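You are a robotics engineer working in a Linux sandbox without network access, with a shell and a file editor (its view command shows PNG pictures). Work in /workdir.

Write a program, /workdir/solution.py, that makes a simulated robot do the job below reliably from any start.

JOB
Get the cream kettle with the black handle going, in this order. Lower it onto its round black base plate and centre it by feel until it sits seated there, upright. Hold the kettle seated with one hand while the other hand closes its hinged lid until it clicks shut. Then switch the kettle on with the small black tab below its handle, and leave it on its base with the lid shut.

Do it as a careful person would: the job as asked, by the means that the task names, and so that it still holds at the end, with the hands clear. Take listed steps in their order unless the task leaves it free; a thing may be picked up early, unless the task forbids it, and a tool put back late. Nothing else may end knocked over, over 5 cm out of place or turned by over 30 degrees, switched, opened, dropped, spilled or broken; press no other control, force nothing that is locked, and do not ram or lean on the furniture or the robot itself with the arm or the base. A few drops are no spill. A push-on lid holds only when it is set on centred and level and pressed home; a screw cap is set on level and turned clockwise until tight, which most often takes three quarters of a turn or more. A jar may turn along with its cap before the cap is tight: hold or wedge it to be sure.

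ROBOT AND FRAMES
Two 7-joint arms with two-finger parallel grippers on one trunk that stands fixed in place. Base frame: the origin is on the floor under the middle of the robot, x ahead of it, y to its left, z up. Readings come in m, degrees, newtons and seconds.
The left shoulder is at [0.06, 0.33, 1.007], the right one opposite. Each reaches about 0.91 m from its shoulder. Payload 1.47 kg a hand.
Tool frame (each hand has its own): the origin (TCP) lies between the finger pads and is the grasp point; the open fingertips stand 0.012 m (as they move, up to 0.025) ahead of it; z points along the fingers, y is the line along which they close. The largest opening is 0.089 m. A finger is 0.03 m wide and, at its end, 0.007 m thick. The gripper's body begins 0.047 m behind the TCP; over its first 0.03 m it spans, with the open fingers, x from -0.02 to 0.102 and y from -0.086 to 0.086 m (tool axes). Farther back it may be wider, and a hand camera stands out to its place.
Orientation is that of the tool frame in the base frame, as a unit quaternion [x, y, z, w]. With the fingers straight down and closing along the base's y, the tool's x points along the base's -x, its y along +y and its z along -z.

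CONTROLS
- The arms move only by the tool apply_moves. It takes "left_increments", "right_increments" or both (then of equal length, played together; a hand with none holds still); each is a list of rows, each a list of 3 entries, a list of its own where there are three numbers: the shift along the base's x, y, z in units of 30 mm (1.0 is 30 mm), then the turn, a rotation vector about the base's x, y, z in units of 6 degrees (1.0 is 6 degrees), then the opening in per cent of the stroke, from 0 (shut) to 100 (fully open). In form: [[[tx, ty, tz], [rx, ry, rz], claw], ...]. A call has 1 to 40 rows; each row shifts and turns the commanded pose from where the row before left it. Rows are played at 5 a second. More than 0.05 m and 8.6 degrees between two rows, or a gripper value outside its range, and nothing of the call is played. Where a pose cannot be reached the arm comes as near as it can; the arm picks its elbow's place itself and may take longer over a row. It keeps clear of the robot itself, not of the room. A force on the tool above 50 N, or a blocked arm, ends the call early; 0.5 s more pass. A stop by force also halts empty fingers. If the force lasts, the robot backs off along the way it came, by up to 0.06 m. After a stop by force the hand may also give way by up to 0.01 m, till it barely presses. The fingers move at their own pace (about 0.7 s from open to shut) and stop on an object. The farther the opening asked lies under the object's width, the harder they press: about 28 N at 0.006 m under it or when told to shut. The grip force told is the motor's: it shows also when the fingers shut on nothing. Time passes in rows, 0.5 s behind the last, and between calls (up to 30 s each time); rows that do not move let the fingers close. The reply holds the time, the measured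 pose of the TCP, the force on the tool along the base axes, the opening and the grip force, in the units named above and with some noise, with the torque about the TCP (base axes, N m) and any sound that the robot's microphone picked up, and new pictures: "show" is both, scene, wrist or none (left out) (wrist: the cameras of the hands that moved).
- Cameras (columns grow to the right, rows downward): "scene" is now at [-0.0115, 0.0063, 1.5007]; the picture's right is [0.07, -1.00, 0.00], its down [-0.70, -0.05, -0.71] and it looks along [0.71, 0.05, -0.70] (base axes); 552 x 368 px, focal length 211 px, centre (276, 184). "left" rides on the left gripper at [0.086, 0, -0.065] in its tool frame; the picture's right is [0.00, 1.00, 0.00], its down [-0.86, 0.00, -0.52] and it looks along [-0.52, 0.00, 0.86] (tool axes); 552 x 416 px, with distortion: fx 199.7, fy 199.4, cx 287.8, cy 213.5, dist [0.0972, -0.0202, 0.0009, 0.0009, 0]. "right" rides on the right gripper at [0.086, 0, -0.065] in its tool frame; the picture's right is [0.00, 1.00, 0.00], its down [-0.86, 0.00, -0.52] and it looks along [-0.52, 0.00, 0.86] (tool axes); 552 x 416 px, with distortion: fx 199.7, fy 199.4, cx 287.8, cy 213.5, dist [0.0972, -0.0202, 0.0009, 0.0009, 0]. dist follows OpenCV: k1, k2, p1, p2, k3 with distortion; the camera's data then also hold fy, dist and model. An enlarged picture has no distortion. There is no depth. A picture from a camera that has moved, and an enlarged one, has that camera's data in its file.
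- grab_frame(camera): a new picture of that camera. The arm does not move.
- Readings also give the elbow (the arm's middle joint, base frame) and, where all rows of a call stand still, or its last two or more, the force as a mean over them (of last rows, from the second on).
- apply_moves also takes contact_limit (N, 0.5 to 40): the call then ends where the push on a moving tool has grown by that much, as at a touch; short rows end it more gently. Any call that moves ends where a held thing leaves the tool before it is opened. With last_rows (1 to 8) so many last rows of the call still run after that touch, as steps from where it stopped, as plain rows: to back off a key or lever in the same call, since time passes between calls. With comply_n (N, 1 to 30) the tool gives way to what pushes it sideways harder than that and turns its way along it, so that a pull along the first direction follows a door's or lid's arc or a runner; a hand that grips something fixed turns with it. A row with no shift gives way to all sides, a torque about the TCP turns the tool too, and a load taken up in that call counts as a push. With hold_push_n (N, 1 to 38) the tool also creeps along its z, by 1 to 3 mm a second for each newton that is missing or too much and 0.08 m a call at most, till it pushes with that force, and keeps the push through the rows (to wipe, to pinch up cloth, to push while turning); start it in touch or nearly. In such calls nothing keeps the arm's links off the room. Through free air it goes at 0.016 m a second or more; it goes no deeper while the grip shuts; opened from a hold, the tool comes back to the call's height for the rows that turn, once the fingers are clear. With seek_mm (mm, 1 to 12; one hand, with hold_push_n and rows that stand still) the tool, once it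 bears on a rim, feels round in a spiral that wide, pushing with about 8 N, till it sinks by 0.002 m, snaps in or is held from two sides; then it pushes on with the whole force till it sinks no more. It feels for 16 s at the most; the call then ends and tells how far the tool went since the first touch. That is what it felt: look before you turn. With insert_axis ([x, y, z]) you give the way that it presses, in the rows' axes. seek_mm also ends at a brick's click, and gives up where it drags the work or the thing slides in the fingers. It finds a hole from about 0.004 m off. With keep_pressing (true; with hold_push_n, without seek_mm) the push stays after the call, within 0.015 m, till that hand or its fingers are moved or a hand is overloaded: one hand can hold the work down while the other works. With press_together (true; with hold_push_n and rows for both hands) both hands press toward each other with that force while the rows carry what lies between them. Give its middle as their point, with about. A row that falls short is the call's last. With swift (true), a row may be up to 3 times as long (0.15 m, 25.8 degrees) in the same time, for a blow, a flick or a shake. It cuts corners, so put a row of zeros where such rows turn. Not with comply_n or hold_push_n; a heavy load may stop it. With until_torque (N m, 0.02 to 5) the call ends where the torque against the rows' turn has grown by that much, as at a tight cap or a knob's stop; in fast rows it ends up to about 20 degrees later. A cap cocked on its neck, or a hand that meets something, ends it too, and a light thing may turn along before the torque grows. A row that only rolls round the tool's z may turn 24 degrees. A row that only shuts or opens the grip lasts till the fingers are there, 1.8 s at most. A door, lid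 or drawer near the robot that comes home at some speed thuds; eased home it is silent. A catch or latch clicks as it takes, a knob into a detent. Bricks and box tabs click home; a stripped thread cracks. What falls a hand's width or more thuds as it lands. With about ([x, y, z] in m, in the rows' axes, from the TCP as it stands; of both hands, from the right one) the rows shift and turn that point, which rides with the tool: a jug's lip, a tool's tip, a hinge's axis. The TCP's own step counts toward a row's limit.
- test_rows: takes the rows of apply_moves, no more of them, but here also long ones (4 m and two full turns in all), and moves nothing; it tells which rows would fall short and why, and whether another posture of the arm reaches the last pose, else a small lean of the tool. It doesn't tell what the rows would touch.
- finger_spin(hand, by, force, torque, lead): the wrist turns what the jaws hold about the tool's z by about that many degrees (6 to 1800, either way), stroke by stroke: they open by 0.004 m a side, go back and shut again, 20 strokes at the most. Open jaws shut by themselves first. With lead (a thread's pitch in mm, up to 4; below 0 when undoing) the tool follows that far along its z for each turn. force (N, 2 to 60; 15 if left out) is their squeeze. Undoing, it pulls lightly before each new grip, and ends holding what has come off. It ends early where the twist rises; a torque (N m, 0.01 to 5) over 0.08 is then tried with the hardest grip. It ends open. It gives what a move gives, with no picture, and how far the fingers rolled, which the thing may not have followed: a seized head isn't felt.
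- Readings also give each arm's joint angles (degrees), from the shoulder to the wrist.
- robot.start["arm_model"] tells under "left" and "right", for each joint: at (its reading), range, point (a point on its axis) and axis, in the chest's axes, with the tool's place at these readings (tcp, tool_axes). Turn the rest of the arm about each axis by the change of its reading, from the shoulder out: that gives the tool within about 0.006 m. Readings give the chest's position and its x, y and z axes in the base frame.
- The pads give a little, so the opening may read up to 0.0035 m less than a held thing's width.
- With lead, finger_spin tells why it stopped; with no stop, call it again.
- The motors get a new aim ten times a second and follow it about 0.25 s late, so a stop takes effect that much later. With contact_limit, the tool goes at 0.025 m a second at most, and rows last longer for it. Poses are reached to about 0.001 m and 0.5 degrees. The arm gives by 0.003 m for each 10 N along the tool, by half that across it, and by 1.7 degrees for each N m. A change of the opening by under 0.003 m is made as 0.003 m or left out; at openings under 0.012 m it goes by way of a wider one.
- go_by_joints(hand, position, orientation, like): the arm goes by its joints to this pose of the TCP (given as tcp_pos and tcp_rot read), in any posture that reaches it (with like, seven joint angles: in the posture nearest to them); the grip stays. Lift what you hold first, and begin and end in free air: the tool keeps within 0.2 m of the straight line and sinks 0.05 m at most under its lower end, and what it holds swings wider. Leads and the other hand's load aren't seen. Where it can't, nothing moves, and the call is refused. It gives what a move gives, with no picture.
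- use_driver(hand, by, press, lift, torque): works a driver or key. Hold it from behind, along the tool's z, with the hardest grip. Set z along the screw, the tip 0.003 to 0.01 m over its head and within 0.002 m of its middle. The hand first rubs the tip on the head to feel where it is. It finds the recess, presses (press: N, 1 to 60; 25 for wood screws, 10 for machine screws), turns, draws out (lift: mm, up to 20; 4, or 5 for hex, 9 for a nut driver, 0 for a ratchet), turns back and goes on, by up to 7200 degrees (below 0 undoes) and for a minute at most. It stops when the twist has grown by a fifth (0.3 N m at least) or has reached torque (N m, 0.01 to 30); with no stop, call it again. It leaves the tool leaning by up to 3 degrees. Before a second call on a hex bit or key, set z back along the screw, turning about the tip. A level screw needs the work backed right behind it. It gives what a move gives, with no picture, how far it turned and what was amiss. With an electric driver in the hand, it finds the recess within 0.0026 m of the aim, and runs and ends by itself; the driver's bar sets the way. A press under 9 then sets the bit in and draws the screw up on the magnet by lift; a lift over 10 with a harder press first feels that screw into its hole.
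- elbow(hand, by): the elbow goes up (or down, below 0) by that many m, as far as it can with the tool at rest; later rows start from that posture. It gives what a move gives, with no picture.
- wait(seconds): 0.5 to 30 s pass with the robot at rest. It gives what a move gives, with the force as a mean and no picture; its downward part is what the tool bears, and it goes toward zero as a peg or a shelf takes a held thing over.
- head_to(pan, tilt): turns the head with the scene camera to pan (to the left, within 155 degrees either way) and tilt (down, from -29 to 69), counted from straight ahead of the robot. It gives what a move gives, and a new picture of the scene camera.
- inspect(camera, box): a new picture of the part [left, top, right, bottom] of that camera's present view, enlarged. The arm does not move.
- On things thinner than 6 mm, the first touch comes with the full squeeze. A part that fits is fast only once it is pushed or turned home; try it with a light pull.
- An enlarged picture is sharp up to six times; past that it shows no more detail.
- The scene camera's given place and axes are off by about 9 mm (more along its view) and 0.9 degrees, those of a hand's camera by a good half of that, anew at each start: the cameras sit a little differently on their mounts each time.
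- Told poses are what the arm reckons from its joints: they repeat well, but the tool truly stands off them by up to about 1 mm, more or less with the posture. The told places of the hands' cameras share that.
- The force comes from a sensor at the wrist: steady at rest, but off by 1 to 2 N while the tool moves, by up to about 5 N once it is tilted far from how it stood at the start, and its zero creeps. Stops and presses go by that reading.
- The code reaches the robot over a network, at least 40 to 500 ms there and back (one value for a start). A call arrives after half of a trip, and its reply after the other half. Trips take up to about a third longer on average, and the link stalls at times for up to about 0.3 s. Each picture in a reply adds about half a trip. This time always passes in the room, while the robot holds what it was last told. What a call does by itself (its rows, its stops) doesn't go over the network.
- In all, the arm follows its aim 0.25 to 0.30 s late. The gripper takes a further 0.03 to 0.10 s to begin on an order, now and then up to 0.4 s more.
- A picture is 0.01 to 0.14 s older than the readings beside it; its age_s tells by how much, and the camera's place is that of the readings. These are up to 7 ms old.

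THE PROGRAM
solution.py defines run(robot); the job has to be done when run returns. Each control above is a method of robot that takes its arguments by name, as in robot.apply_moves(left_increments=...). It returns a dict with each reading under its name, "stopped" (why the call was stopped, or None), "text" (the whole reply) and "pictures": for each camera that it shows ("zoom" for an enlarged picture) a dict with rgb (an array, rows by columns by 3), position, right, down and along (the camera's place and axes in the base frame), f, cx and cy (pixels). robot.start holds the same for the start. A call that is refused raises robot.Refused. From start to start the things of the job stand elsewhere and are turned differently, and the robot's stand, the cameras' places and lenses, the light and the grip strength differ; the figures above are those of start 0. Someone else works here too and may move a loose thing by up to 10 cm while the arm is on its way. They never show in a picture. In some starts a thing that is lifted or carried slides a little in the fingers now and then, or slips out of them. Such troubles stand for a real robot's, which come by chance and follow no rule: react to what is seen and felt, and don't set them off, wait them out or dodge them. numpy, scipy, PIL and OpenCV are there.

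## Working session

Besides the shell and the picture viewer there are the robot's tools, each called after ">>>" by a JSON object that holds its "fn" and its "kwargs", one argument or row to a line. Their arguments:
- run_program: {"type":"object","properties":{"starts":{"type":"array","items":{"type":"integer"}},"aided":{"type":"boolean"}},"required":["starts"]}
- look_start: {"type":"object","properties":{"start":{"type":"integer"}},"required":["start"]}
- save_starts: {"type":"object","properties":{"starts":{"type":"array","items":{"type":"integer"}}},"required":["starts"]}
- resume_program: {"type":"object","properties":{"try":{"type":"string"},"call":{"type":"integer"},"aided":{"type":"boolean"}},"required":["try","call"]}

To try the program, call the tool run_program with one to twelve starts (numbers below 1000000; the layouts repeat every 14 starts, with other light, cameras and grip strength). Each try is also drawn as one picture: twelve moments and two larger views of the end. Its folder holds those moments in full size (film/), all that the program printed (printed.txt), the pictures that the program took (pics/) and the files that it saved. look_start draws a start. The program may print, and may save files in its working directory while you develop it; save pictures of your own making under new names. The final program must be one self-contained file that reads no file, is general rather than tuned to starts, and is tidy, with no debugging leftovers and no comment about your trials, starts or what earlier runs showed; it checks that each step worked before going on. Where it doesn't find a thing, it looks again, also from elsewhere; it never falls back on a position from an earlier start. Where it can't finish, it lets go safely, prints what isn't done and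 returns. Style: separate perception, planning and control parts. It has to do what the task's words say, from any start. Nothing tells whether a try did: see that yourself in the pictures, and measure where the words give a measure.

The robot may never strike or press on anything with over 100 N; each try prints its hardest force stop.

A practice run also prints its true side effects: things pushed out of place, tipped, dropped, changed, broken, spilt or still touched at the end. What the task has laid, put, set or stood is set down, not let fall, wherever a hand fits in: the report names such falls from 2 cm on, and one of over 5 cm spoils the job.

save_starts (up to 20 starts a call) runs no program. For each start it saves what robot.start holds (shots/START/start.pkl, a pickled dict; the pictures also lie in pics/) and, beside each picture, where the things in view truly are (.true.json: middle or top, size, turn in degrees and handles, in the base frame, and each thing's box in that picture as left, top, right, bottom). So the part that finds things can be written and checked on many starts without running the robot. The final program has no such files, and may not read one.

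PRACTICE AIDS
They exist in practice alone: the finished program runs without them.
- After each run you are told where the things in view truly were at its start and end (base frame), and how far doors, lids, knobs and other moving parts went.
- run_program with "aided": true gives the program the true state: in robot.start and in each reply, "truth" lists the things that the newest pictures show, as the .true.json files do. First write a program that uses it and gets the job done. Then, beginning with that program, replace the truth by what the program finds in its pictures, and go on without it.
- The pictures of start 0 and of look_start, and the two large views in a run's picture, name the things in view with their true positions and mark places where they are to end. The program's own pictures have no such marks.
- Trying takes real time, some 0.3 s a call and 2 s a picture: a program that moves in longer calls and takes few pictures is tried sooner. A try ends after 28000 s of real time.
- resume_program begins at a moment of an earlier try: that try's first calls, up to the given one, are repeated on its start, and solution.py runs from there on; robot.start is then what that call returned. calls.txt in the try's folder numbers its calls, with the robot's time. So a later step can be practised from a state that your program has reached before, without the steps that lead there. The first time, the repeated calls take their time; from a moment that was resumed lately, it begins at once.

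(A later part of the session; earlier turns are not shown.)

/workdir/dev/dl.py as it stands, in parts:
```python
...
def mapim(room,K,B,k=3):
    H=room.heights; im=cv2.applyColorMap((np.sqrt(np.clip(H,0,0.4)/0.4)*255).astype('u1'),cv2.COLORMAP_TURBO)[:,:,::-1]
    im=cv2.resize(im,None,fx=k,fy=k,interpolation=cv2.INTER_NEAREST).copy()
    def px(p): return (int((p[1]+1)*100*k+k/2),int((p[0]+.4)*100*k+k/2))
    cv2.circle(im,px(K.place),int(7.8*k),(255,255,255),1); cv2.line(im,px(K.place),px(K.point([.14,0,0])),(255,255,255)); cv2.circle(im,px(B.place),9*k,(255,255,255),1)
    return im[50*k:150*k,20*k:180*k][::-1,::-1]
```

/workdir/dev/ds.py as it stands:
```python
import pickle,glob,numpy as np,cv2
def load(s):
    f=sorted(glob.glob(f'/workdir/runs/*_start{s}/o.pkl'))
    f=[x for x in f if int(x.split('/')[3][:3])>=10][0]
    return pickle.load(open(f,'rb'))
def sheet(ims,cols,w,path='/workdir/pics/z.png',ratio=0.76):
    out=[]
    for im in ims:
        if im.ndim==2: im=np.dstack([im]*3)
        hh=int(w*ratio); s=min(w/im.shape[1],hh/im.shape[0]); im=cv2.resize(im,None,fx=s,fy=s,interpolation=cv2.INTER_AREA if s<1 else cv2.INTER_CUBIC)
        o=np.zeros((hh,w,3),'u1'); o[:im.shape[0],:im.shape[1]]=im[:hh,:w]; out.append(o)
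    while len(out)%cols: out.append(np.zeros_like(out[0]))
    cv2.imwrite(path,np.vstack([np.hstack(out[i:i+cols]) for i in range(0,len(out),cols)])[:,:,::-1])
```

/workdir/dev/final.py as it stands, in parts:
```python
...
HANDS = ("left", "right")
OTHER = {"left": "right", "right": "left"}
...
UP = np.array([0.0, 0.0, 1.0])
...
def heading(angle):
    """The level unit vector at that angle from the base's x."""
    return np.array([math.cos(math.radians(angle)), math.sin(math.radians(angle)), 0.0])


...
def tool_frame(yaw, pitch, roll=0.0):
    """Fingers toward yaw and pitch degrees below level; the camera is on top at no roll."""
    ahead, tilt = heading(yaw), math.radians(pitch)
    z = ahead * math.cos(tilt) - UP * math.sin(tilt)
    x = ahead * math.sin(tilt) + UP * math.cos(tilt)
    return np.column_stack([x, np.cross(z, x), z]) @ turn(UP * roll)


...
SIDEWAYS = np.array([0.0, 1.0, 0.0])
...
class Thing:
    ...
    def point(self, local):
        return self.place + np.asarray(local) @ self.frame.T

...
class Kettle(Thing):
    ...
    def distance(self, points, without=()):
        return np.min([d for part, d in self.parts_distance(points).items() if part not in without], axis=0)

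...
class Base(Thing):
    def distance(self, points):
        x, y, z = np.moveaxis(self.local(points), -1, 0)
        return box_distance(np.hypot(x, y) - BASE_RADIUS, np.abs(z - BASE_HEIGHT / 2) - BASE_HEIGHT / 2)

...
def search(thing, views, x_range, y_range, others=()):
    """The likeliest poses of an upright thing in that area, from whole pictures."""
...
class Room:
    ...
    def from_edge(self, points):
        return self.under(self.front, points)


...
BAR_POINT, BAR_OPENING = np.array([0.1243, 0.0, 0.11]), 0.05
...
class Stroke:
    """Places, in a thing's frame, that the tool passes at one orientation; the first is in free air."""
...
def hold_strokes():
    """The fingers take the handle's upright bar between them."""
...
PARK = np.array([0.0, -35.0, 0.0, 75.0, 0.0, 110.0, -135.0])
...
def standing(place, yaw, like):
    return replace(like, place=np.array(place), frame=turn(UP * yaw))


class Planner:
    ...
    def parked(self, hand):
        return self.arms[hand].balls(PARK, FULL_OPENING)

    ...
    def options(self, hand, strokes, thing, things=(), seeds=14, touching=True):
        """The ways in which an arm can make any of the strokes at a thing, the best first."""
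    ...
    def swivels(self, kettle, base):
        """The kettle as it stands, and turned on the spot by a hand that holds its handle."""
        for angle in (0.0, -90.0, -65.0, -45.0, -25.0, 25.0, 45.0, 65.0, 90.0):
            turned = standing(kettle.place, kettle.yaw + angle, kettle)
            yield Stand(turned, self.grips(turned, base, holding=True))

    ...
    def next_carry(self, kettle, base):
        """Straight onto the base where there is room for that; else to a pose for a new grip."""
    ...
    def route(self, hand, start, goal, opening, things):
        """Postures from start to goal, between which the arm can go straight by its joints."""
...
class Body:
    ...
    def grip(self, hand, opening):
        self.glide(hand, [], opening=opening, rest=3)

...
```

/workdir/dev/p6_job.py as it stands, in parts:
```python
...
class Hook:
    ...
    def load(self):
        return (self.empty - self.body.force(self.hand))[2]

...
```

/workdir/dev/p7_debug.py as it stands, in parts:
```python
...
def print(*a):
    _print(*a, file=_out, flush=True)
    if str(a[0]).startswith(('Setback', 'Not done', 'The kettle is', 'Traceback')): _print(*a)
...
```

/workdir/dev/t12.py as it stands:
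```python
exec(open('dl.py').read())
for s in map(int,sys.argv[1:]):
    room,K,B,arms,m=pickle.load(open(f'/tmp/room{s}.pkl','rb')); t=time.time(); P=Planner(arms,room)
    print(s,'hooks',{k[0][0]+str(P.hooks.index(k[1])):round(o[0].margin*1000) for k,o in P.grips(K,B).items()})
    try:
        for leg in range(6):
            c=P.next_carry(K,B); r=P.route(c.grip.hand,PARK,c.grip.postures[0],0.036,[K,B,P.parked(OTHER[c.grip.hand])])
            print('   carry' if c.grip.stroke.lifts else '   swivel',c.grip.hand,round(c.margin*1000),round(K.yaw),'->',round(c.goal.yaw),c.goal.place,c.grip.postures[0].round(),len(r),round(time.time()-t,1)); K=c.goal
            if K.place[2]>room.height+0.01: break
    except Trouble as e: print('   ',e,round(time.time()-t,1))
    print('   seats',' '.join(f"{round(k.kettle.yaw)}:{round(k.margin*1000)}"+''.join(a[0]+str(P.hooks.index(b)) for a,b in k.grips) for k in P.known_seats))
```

View /workdir/runs/024_start111/film.png

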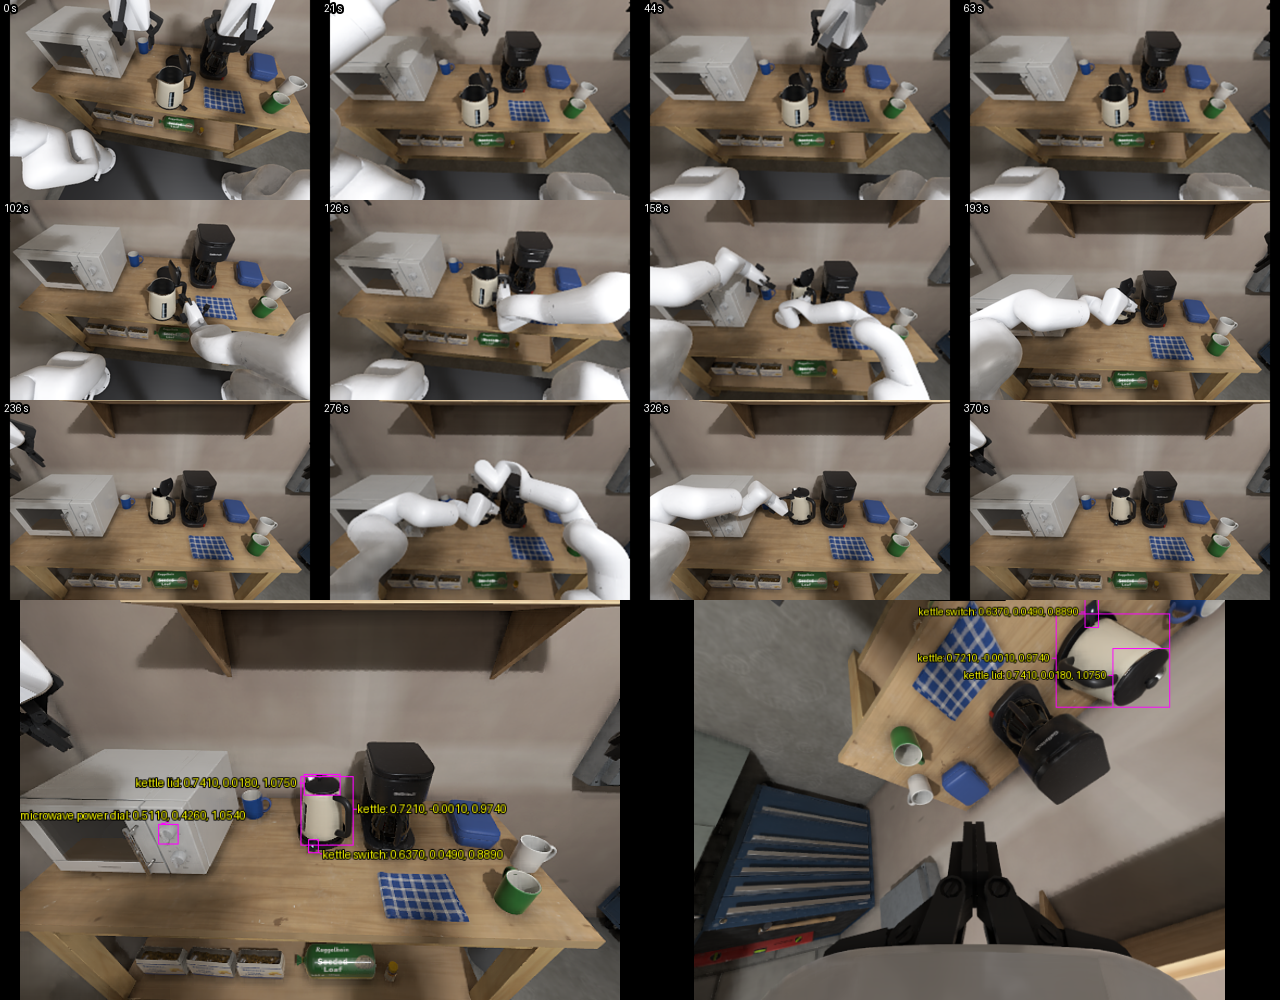

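```bash
cd /workdir; ls shots | head -20; ls shots/2/pics; python3 - <<'E'
import json,re,glob,numpy as np,math
for s in range(100,112):
    L=open(f'runs/024_start{s}/log.txt').read()
    m=re.search(r'survey  K \[(.*?)\] yaw (\S+) tilt \S+ B \[(.*?)\]',L)
    K=np.array(m[1].split(),float);B=np.array(m[3].split(),float)
    first=re.search(r'see_kettle  K \[(.*?)\] yaw (\S+)',L); K2=np.array(first[1].split(),float)
    T={}
    for f in glob.glob(f'shots/{s%14}/pics/*.true.json'):
        d=json.load(open(f)); d=d if isinstance(d,list) else d.get('things',d)
        for t in d: T[t['name']]=t
    k=T['kettle'];b=T.get('kettle base')
    ax=np.array(k['centre'][:2])-0.0315*np.array([math.cos(math.radians(k['yaw'])),math.sin(math.radians(k['yaw']))])
    print(s,(K[:2]-1000*ax).round(),(K2[:2]-1000*ax).round(), b and (B[:2]-1000*np.array(b.get('top',b.get('centre'))[:2])).round(), re.findall(r't(\d+)\] end',L), L.count('next_carry'), len(re.findall('HOP',L)), max([int(x) for x in re.findall(r'HOP (\d+)',L)]+[0]))
E
cat dev/all12.sh; cat dev/dl.py; ls /tmp/room*.pkl; ls dev
```

```text
0
1
10
11
12
13
2
3
4
5
6
7
8
9
000_left.json
000_left.png
000_left.true.json
000_right.json
000_right.png
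000_right.true.json
000_scene.json
000_scene.png
000_scene.true.json
100 [ 0. -1.] [1. 0.] [0. 0.] ['333'] 1 0 0
101 [ 1. -0.] [ 1. -0.] [2. 1.] ['438'] 3 0 0
102 [-0. -1.] [-1. -1.] [1. 0.] ['328'] 1 5 21
103 [-1.  0.] [-1.  0.] [1. 1.] ['383'] 2 0 0
104 [1. 0.] [ 2. -1.] None ['307'] 1 3 14
105 [-2.  2.] [-0.  1.] [-1.  3.] ['314'] 1 0 0
106 [1. 0.] [ 2. -0.] [2. 1.] ['302'] 1 0 0
107 [ 1. -1.] [-0.  0.] [ 2. -1.] ['423'] 2 2 15
108 [ 1. -2.] [ 1. -1.] [ 0. -2.] ['344'] 1 0 0
109 [ 1. -1.] [ 1. -0.] [ 0. -0.] ['551'] 3 0 0
110 [-1.  1.] [0. 1.] [1. 2.] ['365'] 1 0 0
111 [ 2. -0.] [ 2. -1.] [5. 0.] ['369'] 1 4 68
export OMP_NUM_THREADS=1 OPENBLAS_NUM_THREADS=1; (python3 t12.py 0 1 2 3 4 5 6 > a.txt 2>&1 &  python3 t12.py 7 8 9 10 11 12 13 > b.txt 2>&1; wait); cat a.txt b.txt
from ds import *
import time,sys
np.set_printoptions(precision=2,suppress=True,linewidth=170)
for f in ('p0_head','p1_view','p2_things','p2b_map','p3_arm','p4_plan','p5_body','p6_job'): exec(open(f+'.py').read())
cal=pickle.load(open('cal.pkl','rb'))
def scene(s):
    D=load(s); h,m=cal[s]; arms={a:Arm(D['start'],a) for a in HANDS}; views=[]; read=D['start']
    for x in D['data']:
        if 'left_joint angles' in x['read']: read=x['read']
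        bl=[]
        for a in HANDS:
            c,r=arms[a].spheres(np.array(read[a+'_joint angles']),0.089); bl.append(Balls(c[0],r))
        v=View(x['cam'],x['pic'],m,bl); v.kind=x['kind']; v.rgb=x['pic']['rgb']; views.append(v)
    k=D['truth']['kettle']; psi=k['yaw']; ax=np.array(k['centre'])-0.0315*heading(psi); ax[2]=0.86
    b=np.array(D['truth']['kettle base']['top']); b[2]=0.86
    return views,Kettle(ax,turn(UP*psi)),Base(b),h
def draw(v,things,reach=0.004):
    im=(255*(v.rgb/255.)**0.7).astype('u1').copy()
    for t in things:
        p,px,n,sc,off,con=measure_edges(t,v,[o for o in things if o is not t],reach)
        for a,nn,o,c,k in zip(px,n,off,con,sc):
            a=a-o*nn; col=(0,255,0) if c>0.35 and abs(o)<0.002*k+0.8 else (255,0,0)
            cv2.line(im,tuple(a.round().astype(int).tolist()),tuple((a+4*nn).round().astype(int).tolist()),col,1)
    return im
import json,os
TRUE={0:(0.492,0.106,172,0.869,0.089),1:(0.56,-0.17,-43,0.622,-0.511),2:(0.508,-0.02,-86,0.677,0.271),3:(0.484,-0.044,6,0.666,0.26),4:(0.492,0.017,-84,0.586,0.257),5:(0.461,-0.041,-29,0.785,0.045),6:(0.518,0.121,95,0.725,0.07),7:(0.455,0.215,176,0.689,0.194),8:(0.464,0.151,108,0.691,-0.001),9:(0.437,0.028,-59,0.753,0.074),10:(0.397,0.073,-59,0.648,0.144),11:(0.496,0.174,81,0.799,0.039),12:(0.437,0.159,-79,0.748,0.076),13:(0.442,0.014,-65,0.743,0.02)}
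def truth(s):
    x,y,p,bx,by=TRUE[s]; return Kettle(np.array([x,y,0.86])-0.0315*heading(p),turn(UP*p)),Base(np.array([bx,by,0.86]))
def wviews(s):
    D=pickle.load(open(glob.glob(f'/workdir/runs/01[12]_start{s}/w.pkl')[0],'rb')); arms={a:Arm(D['start'],a) for a in HANDS}
    m={c:np.zeros(6) for c in('left','right','scene')}; V=[]
    for x in D['data']:
        v=View(x['cam'],x['pic'],m,[arms[a].balls(np.array(x['read'][a+'_joint angles']),0.089) for a in HANDS]); v.rgb=x['pic']['rgb']; V.append(v)
    return V,m,arms
def mapim(room,K,B,k=3):
    H=room.heights; im=cv2.applyColorMap((np.sqrt(np.clip(H,0,0.4)/0.4)*255).astype('u1'),cv2.COLORMAP_TURBO)[:,:,::-1]
    im=cv2.resize(im,None,fx=k,fy=k,interpolation=cv2.INTER_NEAREST).copy()
    def px(p): return (int((p[1]+1)*100*k+k/2),int((p[0]+.4)*100*k+k/2))
    cv2.circle(im,px(K.place),int(7.8*k),(255,255,255),1); cv2.line(im,px(K.place),px(K.point([.14,0,0])),(255,255,255)); cv2.circle(im,px(B.place),9*k,(255,255,255),1)
    return im[50*k:150*k,20*k:180*k][::-1,::-1]
/tmp/room0.pkl
/tmp/room1.pkl
/tmp/room10.pkl
/tmp/room11.pkl
/tmp/room12.pkl
/tmp/room13.pkl
/tmp/room2.pkl
/tmp/room3.pkl
/tmp/room4.pkl
/tmp/room5.pkl
/tmp/room6.pkl
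/tmp/room7.pkl
/tmp/room8.pkl
/tmp/room9.pkl
a.txt
all12.sh
b.txt
base.py
build.sh
cal.pkl
dl.py
ds.py
e1.py
e10.py
e2.py
e3.py
e4.py
e5.py
e6.py
e7.py
e8.py
e9.py
ed.py
final.py
kin.py
lg.sh
maps.pkl
mont.py
p0_head.py
p1_view.py
p2_things.py
p2b_map.py
p3_arm.py
p4_old.py
p4_plan.py
p5_body.py
p6_job.py
p7_debug.py
sh.py
t1.py
t10.py
t11.py
t12.py
t13.py
t14.py
t15.py
t16.py
t2.py
t20.py
t21.py
t22.py
t23.py
t24.py
t25.py
t26.py
t27.py
t28.py
t3.py
t30.py
t31.py
t32.py
t33.py
t34.py
t35.py
t36.py
t37.py
t38.py
t39.py
t4.py
t40.py
t41.py
t42.py
t5.py
t6.py
t7.py
t8.py
t9.py
v1.py
v2.py
x1.py
x2.py
```

```bash
cd /workdir/dev; cat t12.py; cat t15.py
```

```text
exec(open('dl.py').read())
for s in map(int,sys.argv[1:]):
    room,K,B,arms,m=pickle.load(open(f'/tmp/room{s}.pkl','rb')); t=time.time(); P=Planner(arms,room)
    print(s,'hooks',{k[0][0]+str(P.hooks.index(k[1])):round(o[0].margin*1000) for k,o in P.grips(K,B).items()})
    try:
        for leg in range(6):
            c=P.next_carry(K,B); r=P.route(c.grip.hand,PARK,c.grip.postures[0],0.036,[K,B,P.parked(OTHER[c.grip.hand])])
            print('   carry' if c.grip.stroke.lifts else '   swivel',c.grip.hand,round(c.margin*1000),round(K.yaw),'->',round(c.goal.yaw),c.goal.place,c.grip.postures[0].round(),len(r),round(time.time()-t,1)); K=c.goal
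            if K.place[2]>room.height+0.01: break
    except Trouble as e: print('   ',e,round(time.time()-t,1))
    print('   seats',' '.join(f"{round(k.kettle.yaw)}:{round(k.margin*1000)}"+''.join(a[0]+str(P.hooks.index(b)) for a,b in k.grips) for k in P.known_seats))
exec(open('dl.py').read())
for s in map(int,sys.argv[1:]):
    room,K,B,arms,m=pickle.load(open(f'/tmp/room{s}.pkl','rb')); V,m2,arms=wviews(s); m2.update(m)
    room=Room(V,room.height,[K,B]); room.field=room.field.astype('f4'); pickle.dump((room,K,B,arms,m),open(f'/tmp/room{s}.pkl','wb'))
```

```bash
cd /workdir/dev; cat > t50.py <<'E'
exec(open('dl.py').read())
which=sys.argv[1]; N=int(sys.argv[2])
for s in map(int,sys.argv[3:]):
    room,K0,B0,arms,m=pickle.load(open(f'/tmp/room{s}.pkl','rb')); P=Planner(arms,room); rng=np.random.default_rng(s+100)
    for n in range(N):
        for _ in range(500):
            d=rng.uniform(0.05,0.1)*heading(rng.uniform(0,360))
            if which=='K':
                K,B=standing(K0.place+d,K0.yaw+rng.uniform(-20,20),K0),B0
                pts=np.array([K.point([0,0,0]),K.point([0.06,0,0])])
                if (room.distance(pts+UP*0.05)>0.085).all() and room.from_edge(K.place[None])[0]>0.085 and B.distance(K.place)>0.085: break
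            else:
                K,B=K0,Base(B0.place+d)
                if room.distance((B.place+UP*0.02)[None])[0]>0.095 and room.from_edge(B.place[None])[0]>0.1 and B.distance(K.place)>0.085: break
        t=time.time(); out=[]
        try:
            for leg in range(6):
                c=P.next_carry(K,B); r=P.route(c.grip.hand,PARK,c.grip.postures[0],0.036,[K,B,P.parked(OTHER[c.grip.hand])])
                out.append(('C' if c.grip.stroke.lifts else 'S')+c.grip.hand[0]+str(round(c.margin*1000))); K=c.goal
                if K.place[2]>room.height+0.01: break
        except Trouble as e: out.append('FAIL '+str(e))
        print(s,(100*d[:2]).round(),' '.join(out),round(time.time()-t),flush=True)
E
export OMP_NUM_THREADS=1 OPENBLAS_NUM_THREADS=1; (python3 t50.py K 5 0 1 2 3 4 5 6 > a.txt 2>&1 &  python3 t50.py K 5 7 8 9 10 11 12 13 > b.txt 2>&1; wait); cat a.txt b.txt
```

```text
0 [-8. -5.] Cr25 Cl22 6
0 [ 5. -1.] Cr25 Cl22 1
0 [ 8. -5.] Cr25 Cl22 1
0 [ 6. -1.] Cr25 Cl22 1
0 [-7. -4.] Cl22 0
1 [-2.  8.] Cr17 Cr25 Cl25 Cr17 56
1 [ 2. -6.] Sr25 Cr21 Cr17 6
1 [ 4. -8.] Sr25 Cr25 Cr17 4
1 [-6. -3.] Sr23 Cr16 24
1 [-7.  2.] Sr25 Cr17 22
2 [-5. -3.] Cl22 6
2 [-3. -6.] Cl22 2
2 [-9. -4.] Cr6 6
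2 [5. 4.] Cl22 0
2 [-9. -2.] Cr12 2
3 [1. 6.] Sl18 Cl25 Cl22 9
3 [-3. -5.] Cl25 Cl22 1
3 [-7.  1.] Cl25 Cl22 1
3 [-0.  6.] Cl14 Cl22 2
3 [-6. -8.] Cl25 Cl22 1
4 [-3. -9.] Cl22 9
4 [-4.  4.] Cl22 0
4 [-7.  5.] Cl22 1
4 [ 4. -8.] Cl22 1
4 [-5.  6.] Cl22 2
5 [ 8. -0.] FAIL the arms have no room to bring the kettle to its base 6
5 [-1.  6.] Cl22 0
5 [ 2. -8.] Cl25 Cr25 Cl25 Cl20 22
5 [ 3. -8.] FAIL the arms have no room to bring the kettle to its base 1
5 [1. 7.] Cr25 Cl22 3
6 [2. 6.] Cl11 5
6 [-3. -4.] Cl21 1
6 [6. 8.] FAIL the arms have no room to bring the kettle to its base 4
6 [-1. -5.] Cl22 1
6 [-3. -7.] Cl22 0
7 [-8.  1.] Cl22 5
7 [-9.  0.] Cl17 0
7 [1. 9.] Cr25 Cl22 3
7 [-2. 10.] Cl11 0
7 [-10.  -1.] Cl22 0
8 [-6. -7.] Cl10 7
8 [ 6. -5.] Cl22 0
8 [-8. -2.] Cl4 4
8 [5. 5.] Cl22 0
8 [-3.  5.] Sr20 Cr22 4
9 [-5. -4.] Cr7 8
9 [-6. -0.] Cr14 3
9 [10. -1.] FAIL the arms have no room to bring the kettle to its base 1
9 [2. 8.] Cl25 Cr22 2
9 [ 9. -2.] FAIL the arms have no room to bring the kettle to its base 1
10 [0. 7.] Cl22 6
10 [-2. -5.] Cr20 2
10 [-2. -9.] Cr19 Cl22 5
10 [1. 7.] Cr20 2
10 [-1. -6.] Cl17 0
11 [ 1. -8.] Cr21 Cl25 Cl22 9
11 [ 9. -2.] FAIL the arms have no room to bring the kettle to its base 1
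11 [-5.  3.] FAIL the arms have no room to bring the kettle to its base 1
11 [ 5. -6.] Cl4 Cl22 3
11 [ 8. -5.] FAIL the arms have no room to bring the kettle to its base 1
12 [ 3. -5.] Cr22 2
12 [5. 2.] Cr22 0
12 [-1.  9.] Sl25 Cr22 4
12 [8. 3.] Cr22 0
12 [ 3. -9.] Cr13 1
13 [3. 4.] Cr22 5
13 [4. 7.] Cr22 0
13 [4. 5.] Cr22 0
13 [ 4. -8.] Cl25 Cr22 6
13 [ 5. -3.] Cl25 Cr22 3
```

```bash
cd /workdir/dev; cat > t51.py <<'E'
exec(open('dl.py').read())
ims=[]
for s,d in ((5,(8,0)),(5,(3,-8)),(6,(6,8)),(9,(10,-1)),(11,(9,-2)),(11,(-5,3))):
    room,K0,B,arms,m=pickle.load(open(f'/tmp/room{s}.pkl','rb')); P=Planner(arms,room)
    K=standing(K0.place+np.r_[d,0]/100,K0.yaw,K0)
    print(s,d,[(round(st.kettle.yaw),[(a[0],'H' if b.lifts else 'b') for a,b in st.grips].__len__(),sum(b.lifts for a,b in st.grips)) for st in P.swivels(K,B)])
    ims.append(mapim(room,K,B,3))
cv2.imwrite('/tmp/m.png',np.vstack([np.hstack(ims[:3]),np.hstack(ims[3:])])[:,:,::-1])
E
python3 t51.py
```

```text
5 (8, 0) [(-29, 0, 0), (-119, 50, 2), (-94, 34, 2), (-74, 18, 2), (-54, 2, 2), (-4, 1, 0), (16, 2, 0), (36, 2, 2), (61, 13, 1)]
5 (3, -8) [(-29, 1, 1), (-119, 30, 2), (-94, 21, 2), (-74, 16, 1), (-54, 6, 1), (-4, 5, 1), (16, 12, 2), (36, 16, 2), (61, 26, 2)]
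6 (6, 8) [(96, 0, 0), (6, 0, 0), (31, 0, 0), (51, 0, 0), (71, 0, 0), (121, 25, 2), (141, 37, 1), (161, 54, 2), (-174, 70, 2)]
9 (10, -1) [(-59, 0, 0), (-149, 67, 2), (-124, 49, 2), (-104, 24, 2), (-84, 2, 2), (-34, 0, 0), (-14, 0, 0), (6, 0, 0), (31, 0, 0)]
11 (9, -2) [(81, 0, 0), (-9, 0, 0), (16, 0, 0), (36, 0, 0), (56, 0, 0), (106, 8, 2), (126, 30, 2), (146, 46, 2), (171, 66, 2)]
11 (-5, 3) [(81, 10, 0), (-9, 7, 2), (16, 1, 1), (36, 1, 1), (56, 0, 0), (106, 21, 0), (126, 30, 2), (146, 37, 2), (171, 37, 3)]
```

View /tmp/m.png

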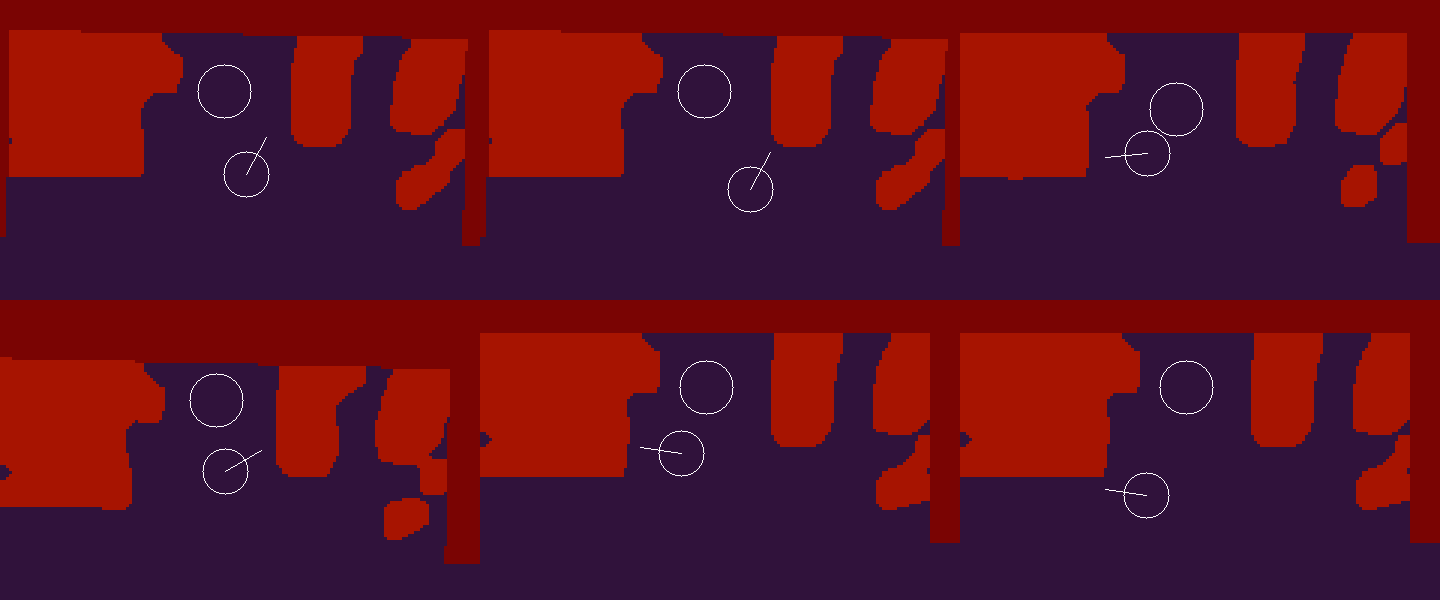

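```bash
cd /workdir/dev; cat > t52.py <<'E'
exec(open('dl.py').read())
ims=[]
for s in range(14):
    room,K,B,arms,m=pickle.load(open(f'/tmp/room{s}.pkl','rb'))
    im=mapim(room,K,B,2).copy(); cv2.putText(im,str(s),(5,190),0,0.6,(255,255,255)); ims.append(im)
ims+= [0*ims[0]]*2
cv2.imwrite('/tmp/m.png',np.vstack([np.hstack(ims[i:i+4]) for i in range(0,16,4)])[:,:,::-1])
E
python3 t52.py
```

```text
(no output)
```

View /tmp/m.png

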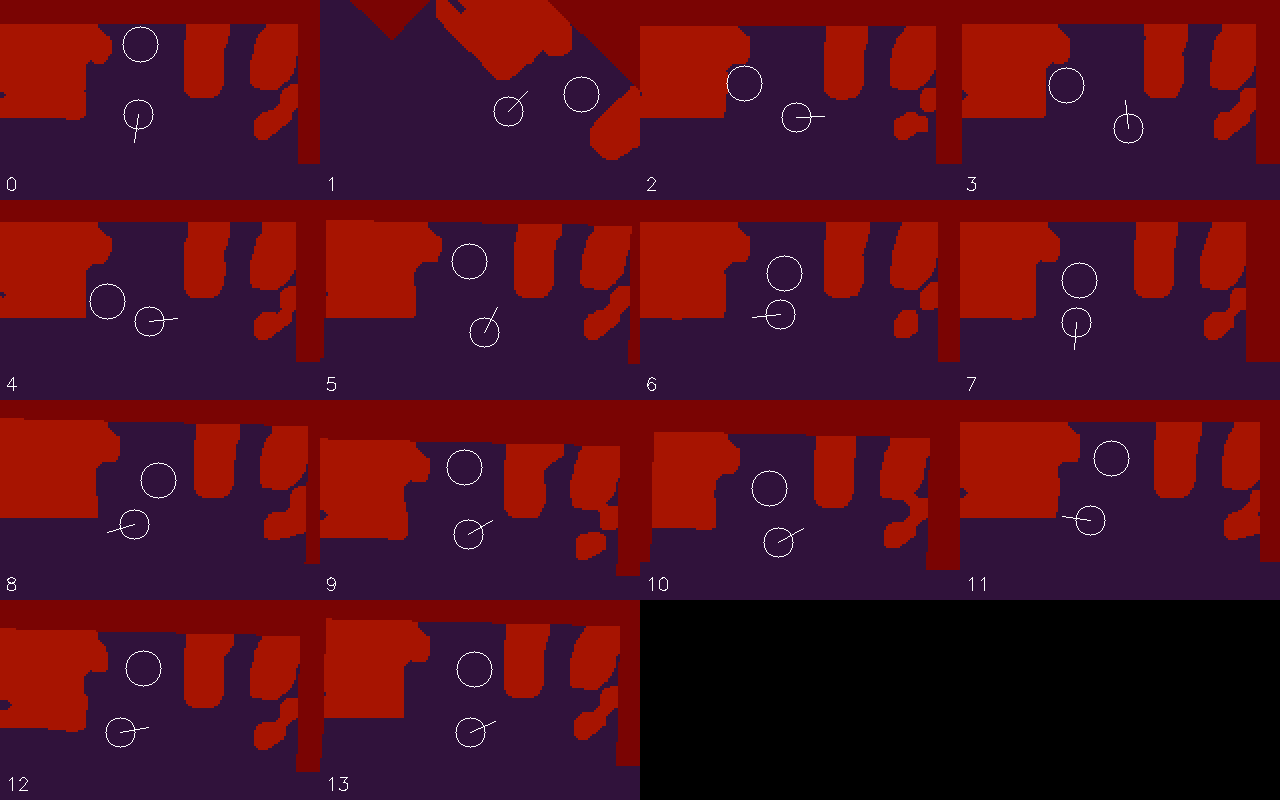

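```bash
cd /workdir/dev; cat > t53.py <<'E'
exec(open('dl.py').read())
def case(n):
    rng=np.random.default_rng(n); s=int(rng.choice([0,*range(2,14)]))
    room,K0,B0,arms,m=pickle.load(open(f'/tmp/room{s}.pkl','rb'))
    while True:
        K=standing([rng.uniform(0.38,0.53),rng.uniform(-0.06,0.22),room.height],rng.uniform(-180,180),K0)
        B=Base(np.array([rng.uniform(0.58,0.87),rng.uniform(-0.02,0.28),room.height]))
        pts=np.array([K.point([0,0,0]),K.point([0.06,0,0])])
        if ((room.distance(pts+UP*0.05)>0.1).all() and room.from_edge(K.place[None])[0]>0.085 and (B.distance(pts)>0.1).all()
            and room.distance((B.place+UP*0.02)[None])[0]>0.09): return s,room,K,B,arms
if __name__=='__main__' and len(sys.argv)>1:
  for n in map(int,sys.argv[1:]):
    s,room,K,B,arms=case(n); P=Planner(arms,room); t=time.time(); out=[]; K0=K
    try:
        for leg in range(6):
            c=P.next_carry(K,B); r=P.route(c.grip.hand,PARK,c.grip.postures[0],0.036,[K,B,P.parked(OTHER[c.grip.hand])])
            out.append(('C' if c.grip.stroke.lifts else 'S')+c.grip.hand[0]+str(round(c.margin*1000))); K=c.goal
            if K.place[2]>room.height+0.01: break
    except Trouble as e: out.append('FAIL '+str(e)[24:])
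    print(n,s,(100*K0.place[:2]).round(),round(K0.yaw),(100*B.place[:2]).round(),len(P.known_seats),' '.join(out),round(time.time()-t),flush=True)
E
export OMP_NUM_THREADS=1 OPENBLAS_NUM_THREADS=1; (python3 t53.py $(seq 0 49) > a.txt 2>&1 &  python3 t53.py $(seq 50 99) > b.txt 2>&1; wait); cat a.txt b.txt | grep -c .; cat a.txt b.txt | grep -E 'FAIL|[CS][lr][0-9] '; cat a.txt b.txt | grep -c ' S[lr]'
```

```text
Still running in the background as job /tmp/bash_jobs.1000/2bebc0c459c0 (pid 6020).
```

```bash
cat /tmp/bash_jobs.1000/2bebc0c459c0/stdout
```

```text
100
4 10 [46. 21.] -151 [76.  9.] 6 Cl5 5
5 9 [38.  8.] -23 [64.  8.] 7 Cl9 5
18 12 [49. 13.] 45 [76.  2.] 5 FAIL  bring the kettle to its base 5
27 0 [38. -0.] -74 [85. 10.] 7 Cr5 9
42 2 [49. 16.] -134 [71.  9.] 10 Cl7 7
44 9 [44. 20.] 154 [79. -1.] 2 Cl25 Cl8 6
45 13 [51. 14.] 10 [86. 12.] 7 FAIL  bring the kettle to its base 5
69 0 [46. 19.] 80 [84.  7.] 6 Sl2 Cl18 8
70 9 [49.  3.] 167 [79. 12.] 6 Cr25 Cl8 8
71 13 [46. 15.] 49 [64. -1.] 19 FAIL  bring the kettle to its base 17
75 9 [43. 10.] 76 [71. 14.] 7 Sl15 Cl22 Cl8 10
90 9 [48.  9.] -29 [78.  2.] 4 FAIL  bring the kettle to its base 5
91 10 [42. 19.] -37 [75.  4.] 5 FAIL  bring the kettle to its base 116
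95 6 [52.  0.] -43 [70. 12.] 11 FAIL  bring the kettle to its base 8
98 5 [42. -5.] -75 [69.  3.] 10 Cr3 11
9
```

```bash
cd /workdir/dev; cat > t54.py <<'E'
import sys; args=sys.argv[1:]; sys.argv=sys.argv[:1]
exec(open('t53.py').read())
ims=[]
for n in map(int,args):
    s,room,K,B,arms=case(n); P=Planner(arms,room)
    print(n,[(round(st.kettle.yaw),len(st.grips),sum(b.lifts for a,b in st.grips)) for st in P.swivels(K,B)])
    ims.append(mapim(room,K,B,2))
ims+=[0*ims[0]]*(-len(ims)%3)
cv2.imwrite('/tmp/m.png',np.vstack([np.hstack(ims[i:i+3]) for i in range(0,len(ims),3)])[:,:,::-1])
E
python3 t54.py 18 45 71 90 91 95
```

```text
18 [(45, 0, 0), (-45, 10, 2), (-20, 2, 2), (0, 0, 0), (20, 0, 0), (70, 0, 0), (90, 11, 2), (110, 18, 2), (135, 34, 2)]
45 [(10, 0, 0), (-80, 36, 2), (-55, 18, 1), (-35, 9, 2), (-15, 2, 2), (35, 0, 0), (55, 0, 0), (75, 6, 2), (100, 17, 2)]
71 [(49, 0, 0), (-41, 16, 2), (-16, 2, 2), (4, 0, 0), (24, 0, 0), (74, 9, 1), (94, 17, 0), (114, 26, 2), (139, 38, 2)]
90 [(-29, 0, 0), (-119, 56, 2), (-94, 37, 2), (-74, 17, 2), (-54, 0, 0), (-4, 0, 0), (16, 0, 0), (36, 0, 0), (61, 2, 2)]
91 [(-37, 19, 2), (-127, 53, 0), (-102, 51, 1), (-82, 45, 2), (-62, 31, 2), (-12, 2, 2), (8, 1, 0), (28, 0, 0), (53, 0, 0)]
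95 [(-43, 0, 0), (-133, 59, 1), (-108, 43, 2), (-88, 29, 2), (-68, 13, 2), (-18, 1, 1), (2, 2, 0), (22, 4, 1), (47, 6, 2)]
```

View /tmp/m.png

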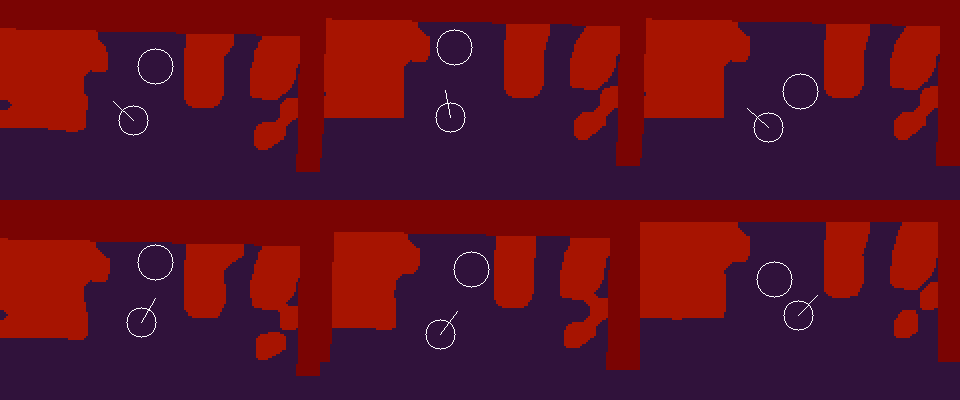

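```bash
cd /workdir/dev; grep -B8 -A2 'swivel F' ../runs/023_start15/log.txt | cut -c1-170; cat > t55.py <<'E'
import sys; args=sys.argv[1:]; sys.argv=sys.argv[:1]
exec(open('t53.py').read())
K0=Kettle(np.zeros(3))
def more_holds():
    for z in (0.11,0.13):
      for yaw in range(60,301,15):
        for pitch in (0,12,28,45,60,72):
          for roll in (0,180):
            frame=tool_frame(yaw,pitch,roll); p=np.array([0.1243,0,z])
            st=Stroke(p-np.outer([0.07,0.04,0.005],frame[:,2]),frame,BAR_OPENING)
            if st.room(K0,touched=("handle","body"))>0.004: yield st
def nudges(side):
    for yaw in range(-60,61,20):
        for pitch in (20,40,60,75):
          for roll in (0,90,180,270):
            frame=tool_frame(side*90+yaw,pitch,roll); p=np.array([0.122,0,0.12])-side*0.02*SIDEWAYS-0.014*frame[:,2]
            st=Stroke(p-np.outer([0.05,0.02,0.0],frame[:,2])-side*np.outer([0.01,0.01,0.0],SIDEWAYS),frame,0.0)
            if st.room(K0,touched=("handle",))>0.006: yield st
H=list(more_holds()); N={s:list(nudges(s)) for s in (1,-1)}; print(len(list(hold_strokes())),len(H),len(N[1]),len(N[-1]))
cases=[(n,)+case(n)[1:] for n in (18,45,71,90,95)]
for s,d in ((5,(8,0)),(5,(3,-8)),(6,(6,8)),(9,(10,-1)),(11,(9,-2)),(11,(-5,3))):
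    room,K,B,arms,m=pickle.load(open(f'/tmp/room{s}.pkl','rb')); cases.append(((s,d),room,standing(K.place+np.r_[d,0]/100,K.yaw,K),B,arms))
for n,room,K,B,arms in cases:
    P=Planner(arms,room); out=[]
    for name,S in (('hold',H),('ccw',N[1]),('cw',N[-1])):
        o=[x for h in HANDS for x in P.options(h,S,K,[B],10)]
        out.append(f"{name} {len({id(x.stroke) for x in o})} m{max([round(1000*x.margin) for x in o]+[0])}")
    print(n,round(K.yaw),out)
E
python3 t55.py
```

```text
         r [ 590.5 -262.6  972.8] aim 972.5 F [2.1 5.2 0.4]
         r [ 567.7 -271.6  972.9] aim 972.5 F [3.2 4.  0.2]
         r [ 542.2 -275.   972.9] aim 972.5 F [1.8 3.4 0.1]
         r [ 516.9 -274.   972.9] aim 972.5 F [ 1.8  1.7 -0.1]
         r [ 493.5 -266.3  973.1] aim 972.5 F [ 2.4  2.4 -0.2]
         r [ 470.4 -255.1  972.9] aim 972.5 F [2.3 1.6 0. ]
         r [ 451.5 -240.7  972.8] aim 972.5 F [ 4.6 -1.5  0.3]
[63 t139] check_hold 0.0228 F [ 4.6 -1.5  0.3] 
[65 t143] swivel F [-0.2  0.8 -0.4] 
[68 t144] see_kettle  K [ 543.9 -153.3  860. ] yaw -136.4 tilt 0.2 B [ 622.7 -510.3  858.9] | errK [-0.7 -0.2 -0. ] -0.4 tilt 0 errB [ 0.7 -0.3 -1.1] true off [-77.3 356.
[68 t144] next_carry right lifts True m 18 -> [ 622.7 -510.3  875.8] 104 
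44 231 44 44
18 45 ['hold 3 m22', 'ccw 3 m25', 'cw 0 m0']
45 10 ['hold 1 m25', 'ccw 0 m0', 'cw 3 m25']
71 49 ['hold 15 m25', 'ccw 6 m25', 'cw 9 m15']
90 -29 ['hold 1 m13', 'ccw 0 m0', 'cw 3 m25']
95 -43 ['hold 0 m0', 'ccw 8 m25', 'cw 2 m25']
(5, (8, 0)) -29 ['hold 0 m0', 'ccw 0 m0', 'cw 2 m25']
(5, (3, -8)) -29 ['hold 8 m10', 'ccw 10 m24', 'cw 7 m25']
(6, (6, 8)) 96 ['hold 9 m11', 'ccw 0 m0', 'cw 21 m25']
(9, (10, -1)) -59 ['hold 0 m0', 'ccw 0 m0', 'cw 0 m0']
(11, (9, -2)) 81 ['hold 0 m0', 'ccw 0 m0', 'cw 1 m3']
(11, (-5, 3)) 81 ['hold 47 m21', 'ccw 0 m0', 'cw 34 m25']
```

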